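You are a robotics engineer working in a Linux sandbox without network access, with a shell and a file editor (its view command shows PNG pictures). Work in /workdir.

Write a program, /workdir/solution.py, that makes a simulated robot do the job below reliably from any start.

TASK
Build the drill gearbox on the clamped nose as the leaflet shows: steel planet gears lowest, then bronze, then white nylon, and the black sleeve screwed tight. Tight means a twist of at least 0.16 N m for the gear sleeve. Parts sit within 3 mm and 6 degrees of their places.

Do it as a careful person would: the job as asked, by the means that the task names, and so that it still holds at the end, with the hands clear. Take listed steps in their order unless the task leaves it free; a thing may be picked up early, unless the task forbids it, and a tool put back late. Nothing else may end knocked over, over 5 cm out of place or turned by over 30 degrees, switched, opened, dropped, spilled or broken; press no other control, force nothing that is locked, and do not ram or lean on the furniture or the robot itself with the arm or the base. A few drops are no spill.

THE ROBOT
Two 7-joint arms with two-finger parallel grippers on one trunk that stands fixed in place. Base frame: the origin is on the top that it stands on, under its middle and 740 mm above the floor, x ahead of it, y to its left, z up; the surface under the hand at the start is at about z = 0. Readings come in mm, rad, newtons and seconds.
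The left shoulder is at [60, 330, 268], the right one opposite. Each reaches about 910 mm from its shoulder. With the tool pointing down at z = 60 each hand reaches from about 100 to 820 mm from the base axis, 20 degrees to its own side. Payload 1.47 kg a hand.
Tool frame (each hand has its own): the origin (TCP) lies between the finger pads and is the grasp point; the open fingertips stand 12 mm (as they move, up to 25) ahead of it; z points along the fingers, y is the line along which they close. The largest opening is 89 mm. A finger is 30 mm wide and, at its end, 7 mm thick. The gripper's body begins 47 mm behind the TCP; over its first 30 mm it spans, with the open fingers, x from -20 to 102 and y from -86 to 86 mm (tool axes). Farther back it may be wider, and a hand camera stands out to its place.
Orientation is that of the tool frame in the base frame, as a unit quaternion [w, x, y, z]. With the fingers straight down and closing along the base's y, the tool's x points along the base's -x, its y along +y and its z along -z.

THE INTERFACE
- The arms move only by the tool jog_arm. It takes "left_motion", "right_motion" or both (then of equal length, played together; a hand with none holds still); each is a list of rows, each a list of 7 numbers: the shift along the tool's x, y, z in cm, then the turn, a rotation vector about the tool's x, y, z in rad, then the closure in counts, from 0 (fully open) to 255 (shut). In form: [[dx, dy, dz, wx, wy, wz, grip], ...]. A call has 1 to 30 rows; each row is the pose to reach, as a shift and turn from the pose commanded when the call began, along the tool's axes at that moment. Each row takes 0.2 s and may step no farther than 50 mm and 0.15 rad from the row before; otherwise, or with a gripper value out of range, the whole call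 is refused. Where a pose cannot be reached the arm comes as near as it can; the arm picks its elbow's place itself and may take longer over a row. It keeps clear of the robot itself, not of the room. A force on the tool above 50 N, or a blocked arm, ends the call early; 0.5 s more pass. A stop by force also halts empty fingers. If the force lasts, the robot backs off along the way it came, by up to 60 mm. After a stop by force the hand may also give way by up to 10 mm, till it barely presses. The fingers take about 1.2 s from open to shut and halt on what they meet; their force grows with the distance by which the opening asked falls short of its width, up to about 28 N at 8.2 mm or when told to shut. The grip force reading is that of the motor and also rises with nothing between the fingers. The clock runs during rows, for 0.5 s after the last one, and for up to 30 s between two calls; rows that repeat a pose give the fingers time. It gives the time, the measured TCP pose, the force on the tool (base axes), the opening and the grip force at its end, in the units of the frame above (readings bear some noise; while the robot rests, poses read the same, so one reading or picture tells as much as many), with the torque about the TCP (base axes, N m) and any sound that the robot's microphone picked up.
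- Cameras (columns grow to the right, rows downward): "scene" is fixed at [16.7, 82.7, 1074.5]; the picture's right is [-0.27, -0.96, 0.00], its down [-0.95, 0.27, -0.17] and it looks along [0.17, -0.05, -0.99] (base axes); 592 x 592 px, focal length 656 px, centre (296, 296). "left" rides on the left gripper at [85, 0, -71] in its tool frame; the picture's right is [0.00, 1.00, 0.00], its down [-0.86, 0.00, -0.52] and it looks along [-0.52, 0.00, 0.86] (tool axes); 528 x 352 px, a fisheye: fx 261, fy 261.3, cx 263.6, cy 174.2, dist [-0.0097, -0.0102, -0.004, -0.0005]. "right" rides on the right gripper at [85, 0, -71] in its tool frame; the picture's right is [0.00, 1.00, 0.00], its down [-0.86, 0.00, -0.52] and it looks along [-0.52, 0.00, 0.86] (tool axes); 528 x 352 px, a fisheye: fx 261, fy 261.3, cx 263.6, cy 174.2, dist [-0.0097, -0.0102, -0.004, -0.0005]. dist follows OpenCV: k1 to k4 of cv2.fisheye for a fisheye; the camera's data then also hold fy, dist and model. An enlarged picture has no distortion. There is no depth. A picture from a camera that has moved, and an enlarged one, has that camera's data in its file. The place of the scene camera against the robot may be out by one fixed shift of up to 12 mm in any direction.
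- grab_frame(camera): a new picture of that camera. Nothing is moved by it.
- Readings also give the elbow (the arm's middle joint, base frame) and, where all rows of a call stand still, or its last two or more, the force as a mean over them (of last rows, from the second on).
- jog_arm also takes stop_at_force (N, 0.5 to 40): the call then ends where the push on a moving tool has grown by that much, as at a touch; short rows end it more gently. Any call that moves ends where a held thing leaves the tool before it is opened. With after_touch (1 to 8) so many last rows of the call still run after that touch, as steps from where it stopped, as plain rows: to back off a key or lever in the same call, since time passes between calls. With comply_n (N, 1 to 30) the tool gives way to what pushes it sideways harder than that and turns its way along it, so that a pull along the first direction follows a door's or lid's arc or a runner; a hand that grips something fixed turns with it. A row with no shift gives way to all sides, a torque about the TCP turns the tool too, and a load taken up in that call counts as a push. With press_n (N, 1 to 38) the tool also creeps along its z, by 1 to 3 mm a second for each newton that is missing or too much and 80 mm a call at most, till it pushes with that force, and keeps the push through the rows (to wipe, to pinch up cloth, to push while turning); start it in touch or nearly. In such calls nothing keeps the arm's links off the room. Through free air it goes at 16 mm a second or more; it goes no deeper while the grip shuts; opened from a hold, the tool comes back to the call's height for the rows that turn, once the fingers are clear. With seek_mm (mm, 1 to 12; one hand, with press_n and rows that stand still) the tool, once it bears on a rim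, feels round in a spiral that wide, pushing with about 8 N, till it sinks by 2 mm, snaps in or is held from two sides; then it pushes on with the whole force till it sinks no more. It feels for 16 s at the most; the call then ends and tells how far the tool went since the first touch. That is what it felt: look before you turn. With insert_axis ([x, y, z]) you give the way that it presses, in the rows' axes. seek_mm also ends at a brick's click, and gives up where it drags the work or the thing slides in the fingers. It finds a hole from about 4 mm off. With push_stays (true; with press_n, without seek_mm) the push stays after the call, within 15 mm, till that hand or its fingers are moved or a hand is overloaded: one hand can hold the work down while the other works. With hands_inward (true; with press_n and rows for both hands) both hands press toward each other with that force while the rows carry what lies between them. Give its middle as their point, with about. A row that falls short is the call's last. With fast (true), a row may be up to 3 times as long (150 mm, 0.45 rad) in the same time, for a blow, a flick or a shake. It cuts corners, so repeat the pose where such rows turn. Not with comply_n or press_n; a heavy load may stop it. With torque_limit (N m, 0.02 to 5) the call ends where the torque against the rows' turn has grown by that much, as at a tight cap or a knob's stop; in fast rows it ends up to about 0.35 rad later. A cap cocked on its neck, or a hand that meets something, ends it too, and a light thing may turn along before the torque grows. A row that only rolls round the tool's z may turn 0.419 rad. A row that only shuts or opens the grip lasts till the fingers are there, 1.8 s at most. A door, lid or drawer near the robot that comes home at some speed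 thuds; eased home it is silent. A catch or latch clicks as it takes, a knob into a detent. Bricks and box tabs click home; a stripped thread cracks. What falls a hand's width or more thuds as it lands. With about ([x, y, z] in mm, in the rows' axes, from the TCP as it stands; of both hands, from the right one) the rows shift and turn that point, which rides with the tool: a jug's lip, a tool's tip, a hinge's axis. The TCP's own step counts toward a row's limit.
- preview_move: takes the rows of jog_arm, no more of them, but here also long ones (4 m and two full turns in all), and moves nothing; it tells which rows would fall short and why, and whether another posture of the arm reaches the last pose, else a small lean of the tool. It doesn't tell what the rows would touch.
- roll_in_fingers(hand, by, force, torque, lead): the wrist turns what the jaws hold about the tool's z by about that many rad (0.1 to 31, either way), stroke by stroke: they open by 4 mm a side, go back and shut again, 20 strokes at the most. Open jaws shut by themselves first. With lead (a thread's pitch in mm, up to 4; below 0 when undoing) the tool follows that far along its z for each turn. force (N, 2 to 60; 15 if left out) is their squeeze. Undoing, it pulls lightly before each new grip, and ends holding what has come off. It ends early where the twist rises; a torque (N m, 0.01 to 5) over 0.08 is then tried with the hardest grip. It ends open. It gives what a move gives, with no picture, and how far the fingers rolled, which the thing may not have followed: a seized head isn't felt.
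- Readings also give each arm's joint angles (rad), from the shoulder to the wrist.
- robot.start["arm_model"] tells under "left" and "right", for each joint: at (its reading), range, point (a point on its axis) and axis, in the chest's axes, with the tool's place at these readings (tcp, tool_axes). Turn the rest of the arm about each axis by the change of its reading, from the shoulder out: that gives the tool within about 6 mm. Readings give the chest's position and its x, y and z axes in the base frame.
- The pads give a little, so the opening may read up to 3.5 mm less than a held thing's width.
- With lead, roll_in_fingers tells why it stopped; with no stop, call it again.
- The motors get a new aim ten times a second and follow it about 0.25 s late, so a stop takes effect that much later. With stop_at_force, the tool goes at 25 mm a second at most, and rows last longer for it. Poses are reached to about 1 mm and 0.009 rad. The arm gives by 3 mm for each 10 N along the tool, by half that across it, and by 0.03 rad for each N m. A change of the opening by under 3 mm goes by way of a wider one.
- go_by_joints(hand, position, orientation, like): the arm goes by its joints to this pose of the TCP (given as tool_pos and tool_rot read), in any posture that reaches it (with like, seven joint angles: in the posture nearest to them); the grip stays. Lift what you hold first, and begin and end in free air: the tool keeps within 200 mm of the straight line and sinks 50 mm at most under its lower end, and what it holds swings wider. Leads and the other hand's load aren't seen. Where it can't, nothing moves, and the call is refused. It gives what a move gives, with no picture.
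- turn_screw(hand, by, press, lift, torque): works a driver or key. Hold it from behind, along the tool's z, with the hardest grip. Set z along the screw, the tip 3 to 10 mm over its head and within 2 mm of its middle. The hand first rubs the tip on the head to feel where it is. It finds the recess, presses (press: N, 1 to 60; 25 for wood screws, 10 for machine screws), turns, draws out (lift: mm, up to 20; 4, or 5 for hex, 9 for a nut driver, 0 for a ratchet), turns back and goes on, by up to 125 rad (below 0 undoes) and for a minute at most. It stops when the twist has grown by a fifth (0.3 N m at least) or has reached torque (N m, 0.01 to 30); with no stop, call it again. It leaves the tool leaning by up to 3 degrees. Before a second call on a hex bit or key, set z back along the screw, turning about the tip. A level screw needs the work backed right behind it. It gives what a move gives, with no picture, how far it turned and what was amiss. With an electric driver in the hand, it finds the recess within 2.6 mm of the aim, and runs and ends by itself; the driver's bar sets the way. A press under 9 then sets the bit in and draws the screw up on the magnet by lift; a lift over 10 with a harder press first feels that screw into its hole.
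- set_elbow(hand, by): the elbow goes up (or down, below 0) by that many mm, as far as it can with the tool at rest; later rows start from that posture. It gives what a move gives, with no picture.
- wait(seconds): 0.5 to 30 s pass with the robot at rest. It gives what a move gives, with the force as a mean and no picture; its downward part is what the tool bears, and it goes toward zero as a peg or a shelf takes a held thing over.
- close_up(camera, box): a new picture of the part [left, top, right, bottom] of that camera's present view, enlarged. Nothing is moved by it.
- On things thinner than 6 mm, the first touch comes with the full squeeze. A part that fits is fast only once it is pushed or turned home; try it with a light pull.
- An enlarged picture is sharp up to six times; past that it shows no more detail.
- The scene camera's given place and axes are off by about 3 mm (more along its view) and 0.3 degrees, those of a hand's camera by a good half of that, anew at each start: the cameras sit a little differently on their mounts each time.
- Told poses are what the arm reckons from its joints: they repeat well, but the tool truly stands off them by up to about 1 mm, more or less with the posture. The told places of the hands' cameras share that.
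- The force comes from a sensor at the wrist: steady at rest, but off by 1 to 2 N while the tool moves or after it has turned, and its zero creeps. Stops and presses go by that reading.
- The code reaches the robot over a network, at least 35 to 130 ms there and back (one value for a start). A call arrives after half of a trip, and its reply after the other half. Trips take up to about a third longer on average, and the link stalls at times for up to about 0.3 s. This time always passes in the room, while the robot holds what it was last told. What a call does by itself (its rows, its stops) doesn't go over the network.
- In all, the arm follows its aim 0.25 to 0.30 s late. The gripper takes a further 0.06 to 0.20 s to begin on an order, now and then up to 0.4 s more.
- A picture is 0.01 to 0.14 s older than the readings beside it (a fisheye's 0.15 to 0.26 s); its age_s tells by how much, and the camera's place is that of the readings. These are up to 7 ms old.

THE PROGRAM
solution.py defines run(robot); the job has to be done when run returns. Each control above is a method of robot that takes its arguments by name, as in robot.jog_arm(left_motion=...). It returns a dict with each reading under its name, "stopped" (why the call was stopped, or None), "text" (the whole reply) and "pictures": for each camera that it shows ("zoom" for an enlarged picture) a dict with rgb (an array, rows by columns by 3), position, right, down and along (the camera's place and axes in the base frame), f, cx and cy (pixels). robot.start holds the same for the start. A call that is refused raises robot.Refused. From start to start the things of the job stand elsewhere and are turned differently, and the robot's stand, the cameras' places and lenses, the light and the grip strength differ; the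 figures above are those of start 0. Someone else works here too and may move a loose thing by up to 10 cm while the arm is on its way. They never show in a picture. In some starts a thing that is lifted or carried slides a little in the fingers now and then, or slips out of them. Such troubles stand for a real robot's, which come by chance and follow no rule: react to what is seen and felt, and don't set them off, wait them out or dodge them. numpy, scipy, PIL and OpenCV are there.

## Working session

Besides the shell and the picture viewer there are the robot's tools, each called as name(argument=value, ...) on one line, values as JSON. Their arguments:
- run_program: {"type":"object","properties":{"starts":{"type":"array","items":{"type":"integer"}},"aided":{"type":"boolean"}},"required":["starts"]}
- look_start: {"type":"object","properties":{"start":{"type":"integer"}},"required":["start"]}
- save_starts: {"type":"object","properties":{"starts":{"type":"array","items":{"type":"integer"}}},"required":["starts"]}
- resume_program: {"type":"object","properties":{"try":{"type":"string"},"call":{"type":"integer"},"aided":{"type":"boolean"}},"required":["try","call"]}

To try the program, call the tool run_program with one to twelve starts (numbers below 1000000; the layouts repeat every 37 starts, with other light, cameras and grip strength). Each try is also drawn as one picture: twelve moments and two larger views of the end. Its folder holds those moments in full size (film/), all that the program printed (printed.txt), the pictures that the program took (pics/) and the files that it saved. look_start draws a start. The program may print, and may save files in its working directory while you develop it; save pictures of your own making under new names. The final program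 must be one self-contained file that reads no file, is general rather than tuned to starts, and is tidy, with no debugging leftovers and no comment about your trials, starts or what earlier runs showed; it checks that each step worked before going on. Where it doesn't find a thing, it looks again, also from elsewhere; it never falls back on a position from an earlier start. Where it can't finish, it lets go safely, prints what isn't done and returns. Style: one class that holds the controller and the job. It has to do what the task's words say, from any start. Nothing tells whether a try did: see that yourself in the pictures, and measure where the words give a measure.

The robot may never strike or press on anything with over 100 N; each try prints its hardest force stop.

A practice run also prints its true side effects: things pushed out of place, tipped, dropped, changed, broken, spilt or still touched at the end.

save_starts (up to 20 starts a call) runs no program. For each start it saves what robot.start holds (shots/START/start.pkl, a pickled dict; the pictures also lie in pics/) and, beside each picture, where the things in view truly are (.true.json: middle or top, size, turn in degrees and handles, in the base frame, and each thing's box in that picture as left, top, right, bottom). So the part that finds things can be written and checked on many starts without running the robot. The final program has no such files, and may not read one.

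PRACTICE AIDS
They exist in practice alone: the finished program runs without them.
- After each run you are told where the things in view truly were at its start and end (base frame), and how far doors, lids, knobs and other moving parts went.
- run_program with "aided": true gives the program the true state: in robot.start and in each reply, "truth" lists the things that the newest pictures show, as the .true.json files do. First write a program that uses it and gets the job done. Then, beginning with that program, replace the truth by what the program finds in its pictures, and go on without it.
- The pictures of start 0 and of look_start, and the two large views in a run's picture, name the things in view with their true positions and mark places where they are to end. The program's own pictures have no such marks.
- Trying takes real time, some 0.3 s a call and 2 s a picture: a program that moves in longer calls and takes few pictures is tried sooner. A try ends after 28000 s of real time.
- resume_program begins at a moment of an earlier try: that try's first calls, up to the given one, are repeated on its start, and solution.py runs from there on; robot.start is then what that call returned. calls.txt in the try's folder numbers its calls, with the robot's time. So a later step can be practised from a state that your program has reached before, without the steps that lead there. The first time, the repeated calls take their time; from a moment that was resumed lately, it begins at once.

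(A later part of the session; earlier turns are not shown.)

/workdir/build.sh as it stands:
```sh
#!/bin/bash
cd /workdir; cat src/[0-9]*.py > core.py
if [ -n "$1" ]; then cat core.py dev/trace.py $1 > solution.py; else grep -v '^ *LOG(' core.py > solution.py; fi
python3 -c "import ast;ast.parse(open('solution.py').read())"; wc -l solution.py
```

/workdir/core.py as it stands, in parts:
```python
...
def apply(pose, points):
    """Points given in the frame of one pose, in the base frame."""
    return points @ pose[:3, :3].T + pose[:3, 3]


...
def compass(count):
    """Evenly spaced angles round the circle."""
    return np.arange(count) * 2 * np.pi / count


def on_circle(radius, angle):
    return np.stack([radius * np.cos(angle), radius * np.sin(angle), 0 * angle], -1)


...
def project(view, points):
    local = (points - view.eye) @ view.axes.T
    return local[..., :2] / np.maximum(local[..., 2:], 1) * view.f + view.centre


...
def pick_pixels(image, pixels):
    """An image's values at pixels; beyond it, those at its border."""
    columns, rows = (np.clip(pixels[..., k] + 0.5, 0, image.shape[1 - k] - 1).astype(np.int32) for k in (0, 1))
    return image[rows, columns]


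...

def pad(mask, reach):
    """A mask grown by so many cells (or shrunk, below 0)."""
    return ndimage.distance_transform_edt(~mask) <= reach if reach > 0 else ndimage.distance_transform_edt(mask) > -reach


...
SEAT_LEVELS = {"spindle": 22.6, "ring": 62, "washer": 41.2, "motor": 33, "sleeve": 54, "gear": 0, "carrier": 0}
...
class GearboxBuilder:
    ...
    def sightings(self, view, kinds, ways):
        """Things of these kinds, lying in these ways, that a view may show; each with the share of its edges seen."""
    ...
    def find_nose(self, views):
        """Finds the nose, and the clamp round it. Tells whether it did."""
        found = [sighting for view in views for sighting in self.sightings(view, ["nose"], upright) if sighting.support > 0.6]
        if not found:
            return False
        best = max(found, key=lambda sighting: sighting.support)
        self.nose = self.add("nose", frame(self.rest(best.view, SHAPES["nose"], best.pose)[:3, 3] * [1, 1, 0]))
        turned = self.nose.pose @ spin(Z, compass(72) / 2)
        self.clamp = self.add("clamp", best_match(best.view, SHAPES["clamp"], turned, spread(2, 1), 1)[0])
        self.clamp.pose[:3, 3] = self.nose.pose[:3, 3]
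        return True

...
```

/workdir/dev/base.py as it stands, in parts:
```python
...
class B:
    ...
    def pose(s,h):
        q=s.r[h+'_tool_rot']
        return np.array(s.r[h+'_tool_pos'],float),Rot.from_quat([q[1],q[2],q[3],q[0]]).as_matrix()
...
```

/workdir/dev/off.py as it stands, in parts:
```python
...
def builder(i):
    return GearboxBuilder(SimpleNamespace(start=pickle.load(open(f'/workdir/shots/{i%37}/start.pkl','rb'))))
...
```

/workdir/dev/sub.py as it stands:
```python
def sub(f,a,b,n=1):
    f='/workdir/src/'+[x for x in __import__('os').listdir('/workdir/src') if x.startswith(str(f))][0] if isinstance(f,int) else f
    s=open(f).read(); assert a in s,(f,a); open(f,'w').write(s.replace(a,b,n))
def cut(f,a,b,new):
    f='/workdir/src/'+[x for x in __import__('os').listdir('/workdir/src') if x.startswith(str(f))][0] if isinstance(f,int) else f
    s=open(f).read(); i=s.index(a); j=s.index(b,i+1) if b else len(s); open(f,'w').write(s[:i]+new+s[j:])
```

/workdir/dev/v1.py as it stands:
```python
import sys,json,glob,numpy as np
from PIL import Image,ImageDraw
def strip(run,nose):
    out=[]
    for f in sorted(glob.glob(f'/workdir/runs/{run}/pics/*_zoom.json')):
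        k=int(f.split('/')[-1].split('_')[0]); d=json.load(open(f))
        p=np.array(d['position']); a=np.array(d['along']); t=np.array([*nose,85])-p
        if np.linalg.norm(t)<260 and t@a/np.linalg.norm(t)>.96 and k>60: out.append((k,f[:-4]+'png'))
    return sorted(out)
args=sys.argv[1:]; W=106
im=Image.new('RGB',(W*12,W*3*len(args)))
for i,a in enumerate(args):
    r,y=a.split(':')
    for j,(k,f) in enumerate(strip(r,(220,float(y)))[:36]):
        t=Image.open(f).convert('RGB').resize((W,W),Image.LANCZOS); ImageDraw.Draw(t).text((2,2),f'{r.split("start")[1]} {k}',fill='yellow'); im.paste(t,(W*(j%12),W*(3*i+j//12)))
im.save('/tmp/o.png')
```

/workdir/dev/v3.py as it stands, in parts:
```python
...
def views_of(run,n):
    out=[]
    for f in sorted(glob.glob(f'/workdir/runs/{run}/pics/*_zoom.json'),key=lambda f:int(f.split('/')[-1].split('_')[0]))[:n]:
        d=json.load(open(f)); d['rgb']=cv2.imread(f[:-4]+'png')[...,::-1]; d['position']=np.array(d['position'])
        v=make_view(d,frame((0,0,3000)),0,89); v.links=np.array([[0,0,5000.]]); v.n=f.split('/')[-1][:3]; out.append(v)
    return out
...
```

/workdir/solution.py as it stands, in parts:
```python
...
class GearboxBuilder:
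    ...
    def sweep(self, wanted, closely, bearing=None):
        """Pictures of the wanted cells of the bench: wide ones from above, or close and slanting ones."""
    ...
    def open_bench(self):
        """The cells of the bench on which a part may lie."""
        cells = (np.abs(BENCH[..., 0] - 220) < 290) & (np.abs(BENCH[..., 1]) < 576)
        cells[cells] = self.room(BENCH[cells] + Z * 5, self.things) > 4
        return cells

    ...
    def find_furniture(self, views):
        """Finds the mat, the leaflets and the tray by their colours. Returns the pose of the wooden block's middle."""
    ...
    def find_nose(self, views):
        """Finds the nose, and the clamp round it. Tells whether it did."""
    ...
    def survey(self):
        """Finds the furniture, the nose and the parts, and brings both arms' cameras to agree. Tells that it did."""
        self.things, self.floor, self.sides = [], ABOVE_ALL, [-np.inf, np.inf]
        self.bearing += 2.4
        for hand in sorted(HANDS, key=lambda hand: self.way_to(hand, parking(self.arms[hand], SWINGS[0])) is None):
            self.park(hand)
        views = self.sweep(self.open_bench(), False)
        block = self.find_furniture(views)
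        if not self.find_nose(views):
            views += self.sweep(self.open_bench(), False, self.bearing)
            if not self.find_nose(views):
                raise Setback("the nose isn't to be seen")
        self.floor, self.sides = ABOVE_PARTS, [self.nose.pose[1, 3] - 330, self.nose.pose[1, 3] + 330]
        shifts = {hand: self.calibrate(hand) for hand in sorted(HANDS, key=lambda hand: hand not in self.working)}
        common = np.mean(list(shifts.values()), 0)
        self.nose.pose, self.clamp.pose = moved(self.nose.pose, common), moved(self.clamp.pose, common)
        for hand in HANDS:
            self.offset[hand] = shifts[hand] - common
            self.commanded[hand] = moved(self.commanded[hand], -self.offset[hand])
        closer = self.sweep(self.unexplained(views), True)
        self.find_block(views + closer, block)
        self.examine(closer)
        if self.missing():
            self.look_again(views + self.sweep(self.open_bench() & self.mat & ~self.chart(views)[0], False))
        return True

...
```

```bash
cd /workdir; cat > dev/ed.py <<'E'
from sub import *
sub(8,'''        """Finds the nose, and the clamp round it. Tells whether it did."""
        found = [sighting for view in views for sighting in self.sightings(view, ["nose"], upright) if sighting.support > 0.6]
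''','''        """Finds the nose, which has the sleeve's outline but is white, and the clamp round it. Tells whether it did."""
        face = on_circle(16, compass(24)) + Z * SEAT_LEVELS["ring"]
        found = [sighting for view in views for sighting in self.sightings(view, ["nose"], upright)
                 if sighting.support > 0.6 and whiteness(view, apply(sighting.pose, face)) > 1.25]
''')
sub(4,'''def pad(mask, reach):''','''def whiteness(view, points):
    """How white a view is at some points, against the mat that fills most of it."""
    return np.median(pick_pixels(view.rgb, project(view, points)).min(-1)) / max(np.median(view.rgb.min(-1)), 1)


def pad(mask, reach):''')
E
./py ed.py; ./build.sh; cat > dev/v4.py <<'E'
from v3 import *
b=builder(247262); face = on_circle(16, compass(24)) + Z * 62
vs=views_of('074_start247262',140)
vs=[v for v in vs if v.eye[2]>330][:48]
for v in vs:
    s=[x for x in b.sightings(v,['nose'],upright) if x.support>.3]
    if s: print(v.n,[(x.pose[:3,3].round().tolist(),round(x.support,2),round(float(whiteness(v,apply(x.pose,face))),2)) for x in s])
E
time ./py v4.py
```

```text
2109 solution.py
023 [([480.0, -154.0, 2.0], 0.5, 0.61)]
030 [([222.0, 27.0, -1.0], 0.69, 2.12), ([217.0, 211.0, -1.0], 0.65, 0.39)]
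033 [([236.0, 212.0, 2.0], 0.56, 0.39), ([218.0, 27.0, -1.0], 0.57, 2.43), ([332.0, 314.0, 0.0], 0.69, 0.16)]
042 [([331.0, 309.0, 2.0], 0.74, 0.23)]
061 [([197.0, -509.0, 1.0], 0.53, 1.19)]
072 [([479.0, -154.0, 2.0], 0.49, 0.56)]
079 [([222.0, 27.0, -1.0], 0.7, 2.12), ([217.0, 211.0, -2.0], 0.61, 0.4)]
082 [([234.0, 212.0, -1.0], 0.62, 0.38), ([332.0, 314.0, -0.0], 0.67, 0.05)]
090 [([331.0, 309.0, 2.0], 0.74, 0.33)]
120 [([480.0, -154.0, 2.0], 0.46, 0.58)]
126 [([224.0, 27.0, -1.0], 0.7, 2.14), ([217.0, 211.0, -1.0], 0.62, 0.45)]
129 [([237.0, 210.0, 2.0], 0.54, 0.43), ([331.0, 314.0, -1.0], 0.67, 0.12)]
137 [([331.0, 309.0, 2.0], 0.73, 0.25)]
165 [([477.0, -153.0, -0.0], 0.43, 0.88)]
171 [([222.0, 28.0, -1.0], 0.7, 2.13), ([215.0, 207.0, -0.0], 0.59, 0.38)]
174 [([231.0, 36.0, -0.0], 0.52, 2.21), ([234.0, 211.0, -1.0], 0.63, 0.35), ([332.0, 314.0, -0.0], 0.67, 0.11)]
182 [([331.0, 309.0, 2.0], 0.75, 0.29)]
210 [([480.0, -154.0, 2.0], 0.48, 0.6)]
215 [([222.0, 28.0, -1.0], 0.68, 2.12), ([217.0, 211.0, -1.0], 0.66, 0.47)]
218 [([234.0, 211.0, -1.0], 0.63, 0.37), ([332.0, 314.0, -0.0], 0.69, 0.04)]
226 [([330.0, 308.0, 2.0], 0.74, 0.26)]
253 [([480.0, -154.0, 2.0], 0.46, 0.62)]
259 [([223.0, 27.0, -1.0], 0.7, 2.14), ([217.0, 212.0, -2.0], 0.64, 0.43)]
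262 [([235.0, 212.0, -1.0], 0.68, 0.38), ([219.0, 28.0, -1.0], 0.57, 2.43), ([332.0, 315.0, -0.0], 0.68, 0.14)]
269 [([331.0, 309.0, 2.0], 0.75, 0.17)]
real	0m11.036s
user	0m18.762s
sys	0m0.686s
```

```bash
cd /workdir; cat > dev/ed.py <<'E'
from sub import *
sub(8,'''        views = self.sweep(self.open_bench(), False)
        block = self.find_furniture(views)
        if not self.find_nose(views):
            views += self.sweep(self.open_bench(), False, self.bearing)
''','''        views = self.sweep(self.open_bench(), False, self.bearing + 0.8 if self.nose else None)
        block = self.find_furniture(views)
        if not self.find_nose(views):
            views += self.sweep(self.open_bench(), False, self.bearing)
''')
E
./py ed.py; ./build.sh; python3 dev/names.py solution.py; diff dev/tidy_1940.py solution.py; cp solution.py dev/tidy_2102.py
```

```text
2109 solution.py
unused []
no such attr set() unused methods set()
652a653,657
> def whiteness(view, points):
>     """How white a view is at some points, against the mat that fills most of it."""
>     return np.median(pick_pixels(view.rgb, project(view, points)).min(-1)) / max(np.median(view.rgb.min(-1)), 1)
> 
> 
1723,1724c1728,1731
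<         """Finds the nose, and the clamp round it. Tells whether it did."""
<         found = [sighting for view in views for sighting in self.sightings(view, ["nose"], upright) if sighting.support > 0.6]
---
>         """Finds the nose, which has the sleeve's outline but is white, and the clamp round it. Tells whether it did."""
>         face = on_circle(16, compass(24)) + Z * SEAT_LEVELS["ring"]
>         found = [sighting for view in views for sighting in self.sightings(view, ["nose"], upright)
>                  if sighting.support > 0.6 and whiteness(view, apply(sighting.pose, face)) > 1.25]
1762c1769
<         views = self.sweep(self.open_bench(), False)
---
>         views = self.sweep(self.open_bench(), False, self.bearing + 0.8 if self.nose else None)
```

run_program(starts=[333065,715179,360169,266286,66232,472331])

```text
start 333065: the program ran to its end; ended at 1124 s after 588 calls; force stops 0; side effects: none; picture: runs/075_start333065/film.png
truly, at the start (base frame, mm): output spindle middle [143.0, -103.0, 13.0], turned 97.0 degrees; steel planet gear middle [347.0, 39.0, 5.0], turned -131.0 degrees; steel planet gear middle [71.0, -104.0, 5.0], turned 1.0 degrees; steel planet gear middle [297.0, 5.0, 5.0], turned 25.0 degrees; planet carrier middle [141.0, -240.0, 11.0], turned 7.0 degrees; bronze planet gear middle [280.0, 202.0, 5.0], turned -67.0 degrees; bronze planet gear middle [362.0, -60.0, 5.0], turned -123.0 degrees; bronze planet gear middle [37.0, 65.0, 5.0], turned 103.0 degrees; planet carrier middle [115.0, -168.0, 11.0], turned 146.0 degrees; nylon planet gear middle [187.0, 125.0, 5.0], turned -169.0 degrees; nylon planet gear middle [373.0, 155.0, 5.0], turned -13.0 degrees; nylon planet gear middle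 [89.0, 179.0, 5.0], turned 37.0 degrees; ring gear middle [225.0, 216.0, 22.0], turned 103.0 degrees; thrust washer middle [284.0, -120.0, 27.0], turned 91.0 degrees; drill motor middle [109.0, 22.0, 22.0], turned -71.0 degrees; gear sleeve middle [332.0, 311.0, 29.0], turned -72.0 degrees
truly, at the end (base frame, mm): output spindle middle [220.0, 30.0, 49.0], turned -177.0 degrees; steel planet gear middle [228.0, 19.0, 71.0], turned 8.0 degrees; steel planet gear middle [226.0, 42.0, 71.0], turned -39.0 degrees; steel planet gear middle [207.0, 30.0, 71.0], turned -18.0 degrees; bronze planet gear middle [211.0, 40.0, 84.0], turned 30.0 degrees; bronze planet gear middle [233.0, 34.0, 84.0], turned -136.0 degrees; bronze planet gear middle [217.0, 18.0, 84.0], turned 112.0 degrees; planet carrier middle [220.0, 30.0, 91.0], turned 151.0 degrees; nylon planet gear middle [209.0, 37.0, 97.0], turned 32.0 degrees; nylon planet gear middle [220.0, 17.0, 97.0], turned 21.0 degrees; nylon planet gear middle [232.0, 37.0, 97.0], turned -82.0 degrees; ring gear middle [220.0, 30.0, 84.0], turned 96.0 degrees; thrust washer middle [221.0, 31.0, 104.0], turned 120.0 degrees; drill motor middle [220.0, 30.0, 132.0], turned 53.0 degrees; gear sleeve middle [220.0, 30.0, 83.0], turned -78.0 degrees; thumb nut middle [200.0, -546.0, 139.0], turned -90.0 degrees
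Trying again: there is no free way for the hand.
Trying again: there is no free way for the hand.
Trying again: there is no free way for the hand.
Trying again: there is no free way for the hand.
Trying again: there is no free way for the hand.
Trying again: there is no free way for the hand.
Trying again: there is no free way for the hand.
Trying again: there is no free way for the hand.
Trying again: there is no free way for the hand.
Trying again: there is no free way for the hand.
Trying again: there is no free way for the hand.
Trying again: there is no free way for the hand.
Trying again: there is no free way for the hand.
Trying again: there is no free way for the hand.
The gearbox is built and its sleeve is tight.

start 715179: the program ran to its end; ended at 977 s after 524 calls; force stops 0; side effects: none; picture: runs/075_start715179/film.png
truly, at the start (base frame, mm): output spindle middle [229.0, -91.0, 27.0], turned -144.0 degrees; steel planet gear middle [249.0, 125.0, 5.0], turned 33.0 degrees; steel planet gear middle [325.0, 69.0, 5.0], turned -56.0 degrees; steel planet gear middle [111.0, 54.0, 5.0], turned 34.0 degrees; planet carrier middle [378.0, -4.0, 11.0], turned 137.0 degrees; bronze planet gear middle [298.0, 211.0, 5.0], turned 177.0 degrees; bronze planet gear middle [321.0, 13.0, 5.0], turned 131.0 degrees; bronze planet gear middle [247.0, 50.0, 5.0], turned -172.0 degrees; planet carrier middle [350.0, -84.0, 11.0], turned -128.0 degrees; nylon planet gear middle [156.0, -49.0, 5.0], turned -1.0 degrees; nylon planet gear middle [265.0, 11.0, 5.0], turned 164.0 degrees; nylon planet gear middle [86.0, -49.0, 5.0], turned 7.0 degrees; ring gear middle [87.0, 230.0, 22.0], turned 169.0 degrees; thrust washer middle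 [270.0, -155.0, 27.0], turned 90.0 degrees; drill motor middle [232.0, -300.0, 38.0], turned -22.0 degrees; gear sleeve middle [399.0, 188.0, 29.0], turned -165.0 degrees
truly, at the end (base frame, mm): output spindle middle [220.0, -20.0, 49.0], turned -136.0 degrees; steel planet gear middle [217.0, -7.0, 71.0], turned -38.0 degrees; steel planet gear middle [233.0, -24.0, 71.0], turned 169.0 degrees; steel planet gear middle [211.0, -29.0, 71.0], turned -5.0 degrees; planet carrier middle [220.0, -20.0, 78.0], turned 121.0 degrees; bronze planet gear middle [213.0, -31.0, 84.0], turned 18.0 degrees; bronze planet gear middle [213.0, -9.0, 84.0], turned 81.0 degrees; bronze planet gear middle [233.0, -20.0, 84.0], turned 156.0 degrees; planet carrier middle [219.0, -20.0, 91.0], turned -140.0 degrees; nylon planet gear middle [209.0, -29.0, 97.0], turned -23.0 degrees; nylon planet gear middle [232.0, -25.0, 97.0], turned 154.0 degrees; nylon planet gear middle [217.0, -7.0, 97.0], turned -2.0 degrees; ring gear middle [220.0, -21.0, 84.0], turned 134.0 degrees; thrust washer middle [220.0, -20.0, 104.0], turned 106.0 degrees; drill motor middle [220.0, -21.0, 132.0], turned -2.0 degrees; gear sleeve middle [220.0, -20.0, 83.0], turned 149.0 degrees
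Trying again: the carrier slipped out.
The gearbox is built and its sleeve is tight.

start 360169: the program ran to its end; ended at 1099 s after 611 calls; force stops 0; side effects: none; picture: runs/075_start360169/film.png
truly, at the start (base frame, mm): output spindle middle [168.0, -100.0, 27.0], turned 49.0 degrees; steel planet gear middle [126.0, 16.0, 5.0], turned -43.0 degrees; steel planet gear middle [67.0, -124.0, 5.0], turned 175.0 degrees; steel planet gear middle [302.0, 201.0, 5.0], turned 58.0 degrees; planet carrier middle [315.0, -408.0, 11.0], turned -9.0 degrees; bronze planet gear middle [241.0, -215.0, 5.0], turned 146.0 degrees; bronze planet gear middle [328.0, -143.0, 5.0], turned -174.0 degrees; bronze planet gear middle [204.0, -197.0, 5.0], turned 125.0 degrees; planet carrier middle [414.0, -186.0, 11.0], turned 102.0 degrees; nylon planet gear middle [195.0, 18.0, 5.0], turned 119.0 degrees; nylon planet gear middle [337.0, 202.0, 5.0], turned -99.0 degrees; nylon planet gear middle [198.0, 159.0, 5.0], turned 42.0 degrees; ring gear middle [321.0, 66.0, 22.0], turned 89.0 degrees; thrust washer middle [292.0, -280.0, 27.0], turned 87.0 degrees; drill motor middle [146.0, -181.0, 38.0], turned 75.0 degrees; gear sleeve middle [118.0, 191.0, 29.0], turned -81.0 degrees
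truly, at the end (base frame, mm): output spindle middle [220.0, -120.0, 49.0], turned 62.0 degrees; steel planet gear middle [226.0, -108.0, 71.0], turned -37.0 degrees; steel planet gear middle [207.0, -120.0, 71.0], turned -125.0 degrees; steel planet gear middle [227.0, -131.0, 71.0], turned 151.0 degrees; planet carrier middle [219.0, -120.0, 91.0], turned 41.0 degrees; bronze planet gear middle [210.0, -110.0, 84.0], turned 169.0 degrees; bronze planet gear middle [232.0, -116.0, 84.0], turned 136.0 degrees; bronze planet gear middle [216.0, -133.0, 84.0], turned 171.0 degrees; planet carrier middle [220.0, -120.0, 78.0], turned 135.0 degrees; nylon planet gear middle [222.0, -133.0, 97.0], turned -145.0 degrees; nylon planet gear middle [207.0, -116.0, 97.0], turned -96.0 degrees; nylon planet gear middle [229.0, -112.0, 97.0], turned -38.0 degrees; ring gear middle [220.0, -120.0, 84.0], turned -129.0 degrees; thrust washer middle [220.0, -119.0, 104.0], turned 90.0 degrees; drill motor middle [220.0, -120.0, 132.0], turned 86.0 degrees; gear sleeve middle [220.0, -120.0, 83.0], turned -79.0 degrees
Trying again: the gear slipped out.
Trying again: the ring slipped out.
Trying again: there is no free way for the hand.
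Trying again: the ring slipped out.
The gearbox is built and its sleeve is tight.

start 266286: the program ran to its end; ended at 853 s after 486 calls; force stops 0; side effects: none; picture: runs/075_start266286/film.png
truly, at the start (base frame, mm): output spindle middle [113.0, 22.0, 27.0], turned -161.0 degrees; steel planet gear middle [113.0, 97.0, 5.0], turned -165.0 degrees; steel planet gear middle [134.0, 226.0, 5.0], turned -97.0 degrees; steel planet gear middle [289.0, -101.0, 5.0], turned -129.0 degrees; planet carrier middle [412.0, -199.0, 11.0], turned -111.0 degrees; bronze planet gear middle [340.0, 21.0, 5.0], turned 9.0 degrees; bronze planet gear middle [380.0, 57.0, 5.0], turned -161.0 degrees; bronze planet gear middle [461.0, 161.0, 5.0], turned -55.0 degrees; planet carrier middle [193.0, -257.0, 23.0], turned -89.0 degrees; nylon planet gear middle [122.0, -55.0, 5.0], turned 31.0 degrees; nylon planet gear middle [304.0, 264.0, 5.0], turned 8.0 degrees; nylon planet gear middle [154.0, 109.0, 5.0], turned 28.0 degrees; ring gear middle [332.0, 108.0, 22.0], turned -84.0 degrees; thrust washer middle [248.0, -180.0, 27.0], turned 92.0 degrees; drill motor middle [86.0, -162.0, 38.0], turned -156.0 degrees; gear sleeve middle [308.0, 193.0, 29.0], turned -121.0 degrees
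truly, at the end (base frame, mm): steel planet gear middle [223.0, -7.0, 71.0], turned -116.0 degrees; steel planet gear middle [230.0, -29.0, 71.0], turned 8.0 degrees; planet carrier middle [221.0, -20.0, 91.0], turned -119.0 degrees; bronze planet gear middle [230.0, -29.0, 84.0], turned 62.0 degrees; bronze planet gear middle [208.0, -23.0, 84.0], turned 82.0 degrees; bronze planet gear middle [224.0, -7.0, 84.0], turned -81.0 degrees; nylon planet gear middle [215.0, -32.0, 97.0], turned -102.0 degrees; nylon planet gear middle [215.0, -9.0, 97.0], turned 12.0 degrees; nylon planet gear middle [234.0, -20.0, 97.0], turned -64.0 degrees; ring gear middle [221.0, -20.0, 84.0], turned -124.0 degrees; thrust washer middle [221.0, -20.0, 104.0], turned 90.0 degrees; drill motor middle [220.0, -21.0, 132.0], turned -139.0 degrees; gear sleeve middle [220.0, -20.0, 83.0], turned -145.0 degrees; thumb nut middle [200.0, -596.0, 139.0], turned -90.0 degrees; end bracket middle [200.0, -560.0, 129.0], turned -90.0 degrees; thumb nut middle [200.0, -524.0, 139.0], turned -90.0 degrees
Trying again: the ring isn't where it was.
The gearbox is built and its sleeve is tight.

start 66232: the program ran to its end; ended at 1185 s after 595 calls; force stops 0; side effects: none; picture: runs/075_start66232/film.png
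truly, at the start (base frame, mm): output spindle middle [371.0, 11.0, 27.0], turned -79.0 degrees; steel planet gear middle [19.0, -222.0, 5.0], turned 167.0 degrees; steel planet gear middle [117.0, 20.0, 5.0], turned -42.0 degrees; steel planet gear middle [220.0, 2.0, 5.0], turned -111.0 degrees; planet carrier middle [298.0, -68.0, 11.0], turned -137.0 degrees; bronze planet gear middle [399.0, 151.0, 5.0], turned 177.0 degrees; bronze planet gear middle [134.0, -70.0, 5.0], turned -85.0 degrees; bronze planet gear middle [366.0, -64.0, 5.0], turned -112.0 degrees; planet carrier middle [382.0, -383.0, 11.0], turned 157.0 degrees; nylon planet gear middle [281.0, -120.0, 5.0], turned 1.0 degrees; nylon planet gear middle [133.0, -103.0, 5.0], turned -92.0 degrees; nylon planet gear middle [347.0, -120.0, 5.0], turned 156.0 degrees; ring gear middle [123.0, -179.0, 22.0], turned -166.0 degrees; thrust washer middle [264.0, -275.0, 27.0], turned 84.0 degrees; drill motor middle [139.0, -440.0, 21.0], turned -18.0 degrees; gear sleeve middle [283.0, 33.0, 29.0], turned 32.0 degrees
truly, at the end (base frame, mm): output spindle middle [220.0, -120.0, 49.0], turned -106.0 degrees; steel planet gear middle [211.0, -111.0, 71.0], turned -70.0 degrees; steel planet gear middle [217.0, -133.0, 71.0], turned -78.0 degrees; planet carrier middle [221.0, -120.0, 78.0], turned -117.0 degrees; bronze planet gear middle [214.0, -109.0, 84.0], turned 50.0 degrees; bronze planet gear middle [234.0, -119.0, 84.0], turned 150.0 degrees; bronze planet gear middle [215.0, -131.0, 84.0], turned -117.0 degrees; planet carrier middle [220.0, -120.0, 91.0], turned -178.0 degrees; nylon planet gear middle [227.0, -131.0, 97.0], turned -8.0 degrees; nylon planet gear middle [226.0, -108.0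, 97.0], turned -156.0 degrees; nylon planet gear middle [207.0, -120.0, 97.0], turned -158.0 degrees; ring gear middle [220.0, -120.0, 84.0], turned -136.0 degrees; thrust washer middle [221.0, -120.0, 104.0], turned 97.0 degrees; drill motor middle [220.0, -119.0, 132.0], turned -121.0 degrees; gear sleeve middle [220.0, -120.0, 83.0], turned 24.0 degrees; thumb nut middle [200.0, -624.0, 139.0], turned -90.0 degrees
Trying again: the gear isn't where it was.
Trying again: the fingers didn't close on the ring.
Trying again: the motor isn't where it was.
The gearbox is built and its sleeve is tight.

start 472331: the program ran to its end; ended at 1007 s after 572 calls; force stops 0; side effects: none; picture: runs/075_start472331/film.png
truly, at the start (base frame, mm): output spindle middle [315.0, 35.0, 27.0], turned 161.0 degrees; steel planet gear middle [79.0, 16.0, 5.0], turned 168.0 degrees; steel planet gear middle [185.0, 167.0, 5.0], turned -64.0 degrees; steel planet gear middle [361.0, 99.0, 5.0], turned 2.0 degrees; planet carrier middle [228.0, -130.0, 11.0], turned 71.0 degrees; bronze planet gear middle [38.0, 135.0, 5.0], turned -66.0 degrees; bronze planet gear middle [158.0, -101.0, 5.0], turned 175.0 degrees; bronze planet gear middle [292.0, -16.0, 5.0], turned -33.0 degrees; planet carrier middle [177.0, -272.0, 11.0], turned 177.0 degrees; nylon planet gear middle [297.0, 54.0, 5.0], turned 66.0 degrees; nylon planet gear middle [234.0, 81.0, 5.0], turned -51.0 degrees; nylon planet gear middle [333.0, -37.0, 5.0], turned -148.0 degrees; ring gear middle [152.0, 24.0, 22.0], turned 12.0 degrees; thrust washer middle [313.0, -181.0, 27.0], turned 94.0 degrees; drill motor middle [367.0, -50.0, 38.0], turned 119.0 degrees; gear sleeve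 middle [252.0, 281.0, 29.0], turned 109.0 degrees
truly, at the end (base frame, mm): output spindle middle [220.0, -20.0, 49.0], turned 134.0 degrees; steel planet gear middle [217.0, -32.0, 71.0], turned 67.0 degrees; steel planet gear middle [211.0, -10.0, 71.0], turned -115.0 degrees; steel planet gear middle [233.0, -17.0, 71.0], turned 5.0 degrees; planet carrier middle [221.0, -20.0, 78.0], turned 105.0 degrees; bronze planet gear middle [233.0, -23.0, 84.0], turned -65.0 degrees; bronze planet gear middle [212.0, -29.0, 84.0], turned 123.0 degrees; bronze planet gear middle [217.0, -7.0, 84.0], turned -139.0 degrees; planet carrier middle [221.0, -21.0, 91.0], turned 29.0 degrees; nylon planet gear middle [232.0, -14.0, 97.0], turned -48.0 degrees; nylon planet gear middle [209.0, -14.0, 97.0], turned -28.0 degrees; nylon planet gear middle [220.0, -33.0, 97.0], turned -37.0 degrees; ring gear middle [221.0, -20.0, 84.0], turned 10.0 degrees; thrust washer middle [220.0, -21.0, 104.0], turned 102.0 degrees; drill motor middle [221.0, -20.0, 132.0], turned 109.0 degrees; gear sleeve middle [220.0, -20.0, 83.0], turned 101.0 degrees
Trying again: the gear slipped out.
Trying again: the motor slipped out.
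Trying again: the motor isn't where it was.
The gearbox is built and its sleeve is tight.
```

```bash
cd /workdir && cmp solution.py dev/tidy_2102.py && echo same && wc -l solution.py && grep -n -E "open\(|imwrite|pickle|LOG|truth" solution.py | head; timeout 60 ./py v1.py 075_start333065:30 075_start266286:-20 075_start66232:-120; cp /tmp/o.png /tmp/o075.png; timeout 60 ./py v1.py 074_start740023:-20 074_start144016:-20 074_start600269:-20; cp /tmp/o.png /tmp/o074.png
```

```text
same
2109 solution.py
```

View /tmp/o075.png

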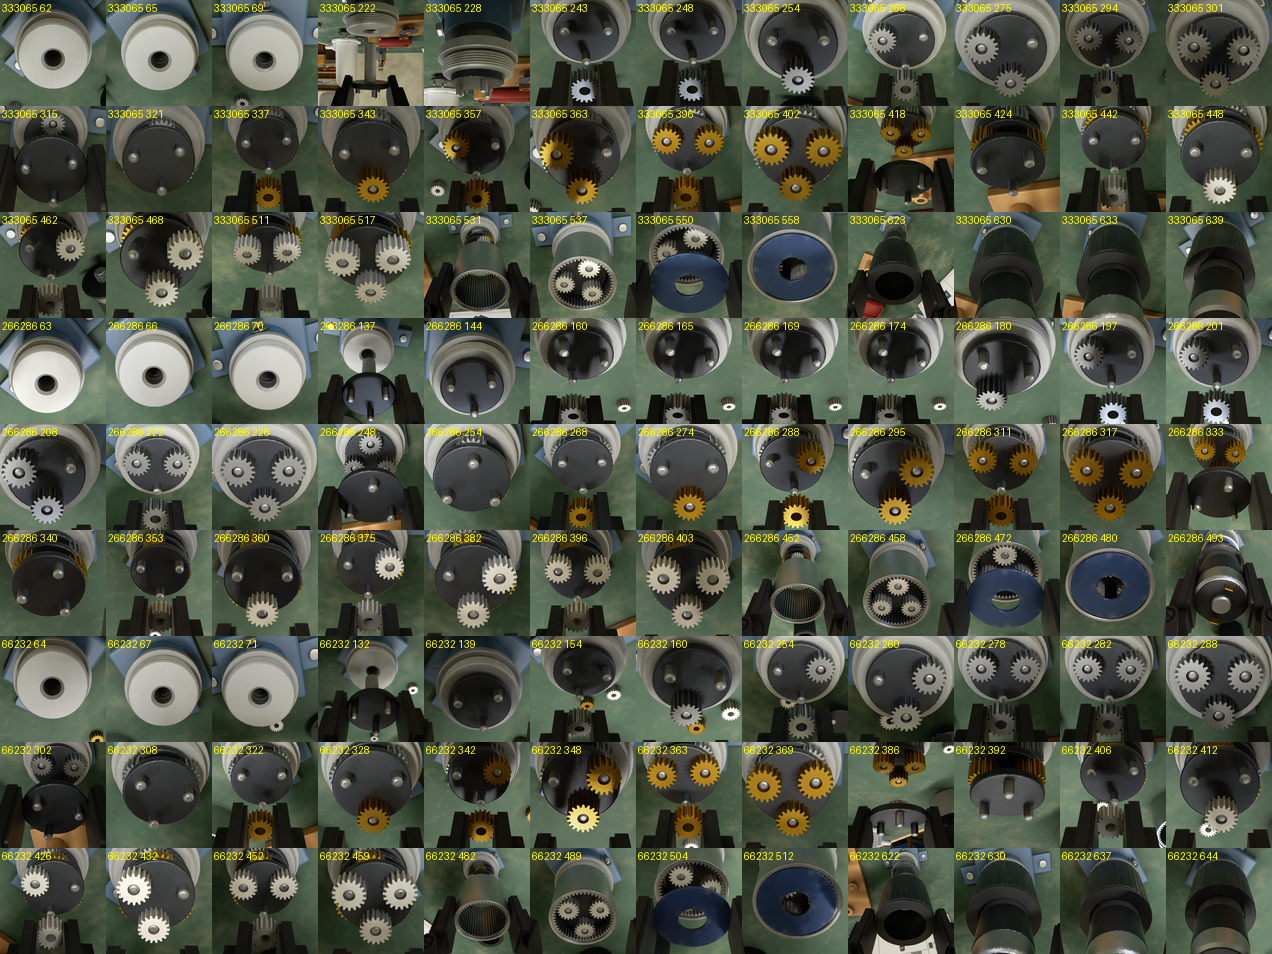

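View /tmp/o074.png

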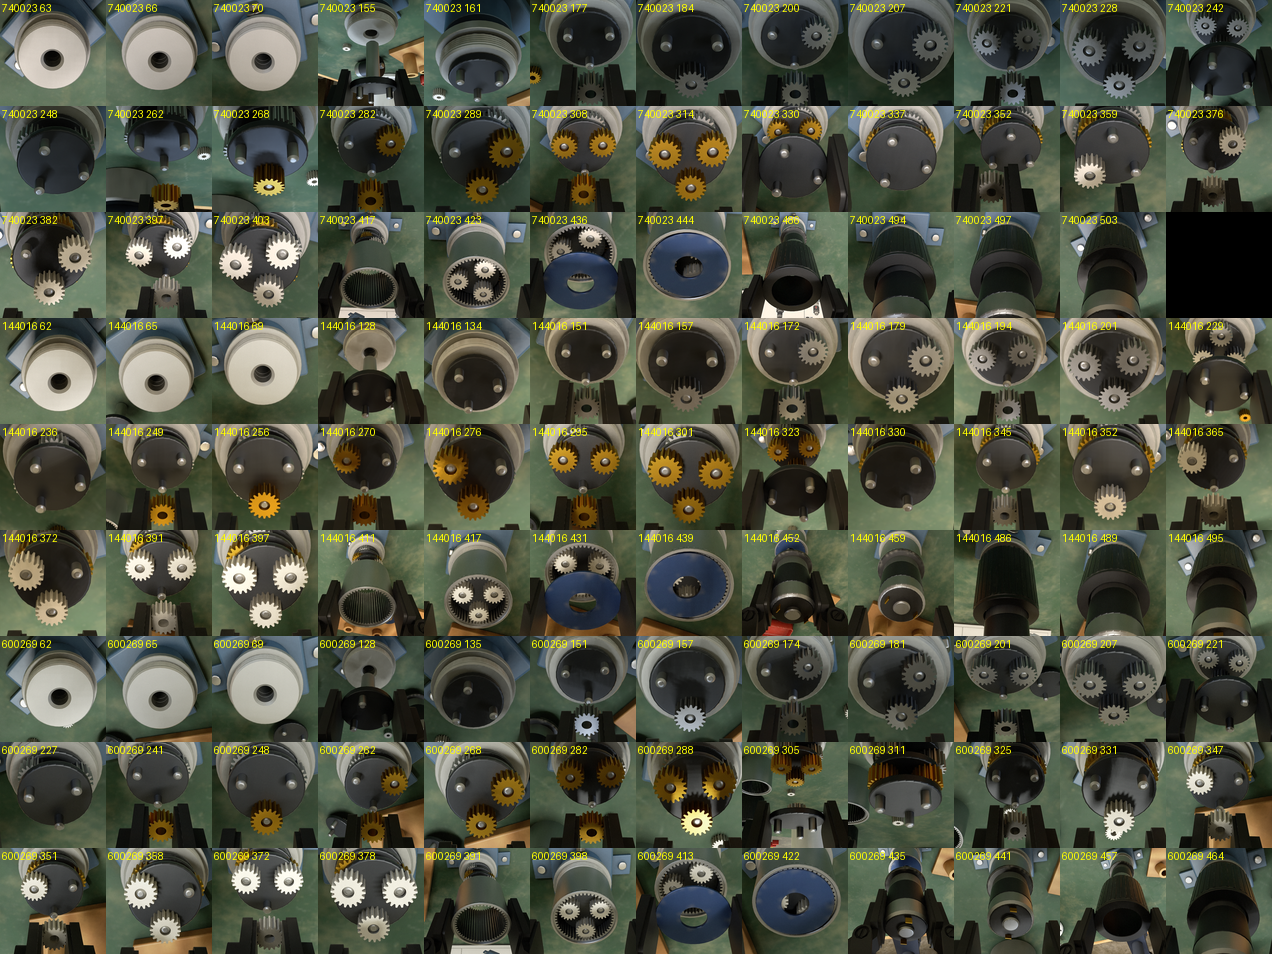

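```bash
cd /workdir; for d in $(find . -maxdepth 3 -type d \( -name '074_start*' -o -name '075_start*' \) | sort); do echo "== $d"; cut -c1-160 $d/printed.txt | head -30; done
```

```text
== ./runs/074_start144016
Trying again: the fingers didn't close on the carrier.
Trying again: the carrier isn't where it was.
Trying again: there is no free way for the hand.
Trying again: there is no free way for the hand.
Trying again: there is no free way for the hand.
Trying again: there is no free way for the hand.
The gearbox is built and its sleeve is tight.
== ./runs/074_start247262
Trying again: the nose isn't where it was seen.
Trying again: the nose isn't where it was seen.
Trying again: the nose isn't where it was seen.
Trying again: the nose isn't where it was seen.
Trying again: the nose isn't where it was seen.
Trying again: the nose isn't where it was seen.
Trying again: the nose isn't where it was seen.
Trying again: the nose isn't where it was seen.
Trying again: the nose isn't where it was seen.
Trying again: the nose isn't where it was seen.
Trying again: the nose isn't where it was seen.
Trying again: the nose isn't where it was seen.
Trying again: no spindle is to be found.
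Trying again: no spindle is to be found.
Trying again: no spindle is to be found.
Trying again: no spindle is to be found.
Not done (too many tries failed): spindle, steel gear, steel gear, steel gear, carrier, bronze gear, bronze gear, bronze gear, carrier, nylon gear, nylon gear, 
== ./runs/074_start600269
The gearbox is built and its sleeve is tight.
== ./runs/074_start626028
The gearbox is built and its sleeve is tight.
== ./runs/074_start716333
Trying again: the spindle isn't where it was.
The gearbox is built and its sleeve is tight.
== ./runs/074_start740023
Trying again: there is no free way for the hand.
Trying again: there is no free way for the hand.
Trying again: there is no free way for the hand.
The gearbox is built and its sleeve is tight.
== ./runs/075_start266286
Trying again: the ring isn't where it was.
The gearbox is built and its sleeve is tight.
== ./runs/075_start333065
Trying again: there is no free way for the hand.
Trying again: there is no free way for the hand.
Trying again: there is no free way for the hand.
Trying again: there is no free way for the hand.
Trying again: there is no free way for the hand.
Trying again: there is no free way for the hand.
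Trying again: there is no free way for the hand.
Trying again: there is no free way for the hand.
Trying again: there is no free way for the hand.
Trying again: there is no free way for the hand.
Trying again: there is no free way for the hand.
Trying again: there is no free way for the hand.
Trying again: there is no free way for the hand.
Trying again: there is no free way for the hand.
The gearbox is built and its sleeve is tight.
== ./runs/075_start360169
Trying again: the gear slipped out.
Trying again: the ring slipped out.
Trying again: there is no free way for the hand.
Trying again: the ring slipped out.
The gearbox is built and its sleeve is tight.
== ./runs/075_start472331
Trying again: the gear slipped out.
Trying again: the motor slipped out.
Trying again: the motor isn't where it was.
The gearbox is built and its sleeve is tight.
== ./runs/075_start66232
Trying again: the gear isn't where it was.
Trying again: the fingers didn't close on the ring.
Trying again: the motor isn't where it was.
The gearbox is built and its sleeve is tight.
== ./runs/075_start715179
Trying again: the carrier slipped out.
The gearbox is built and its sleeve is tight.
```

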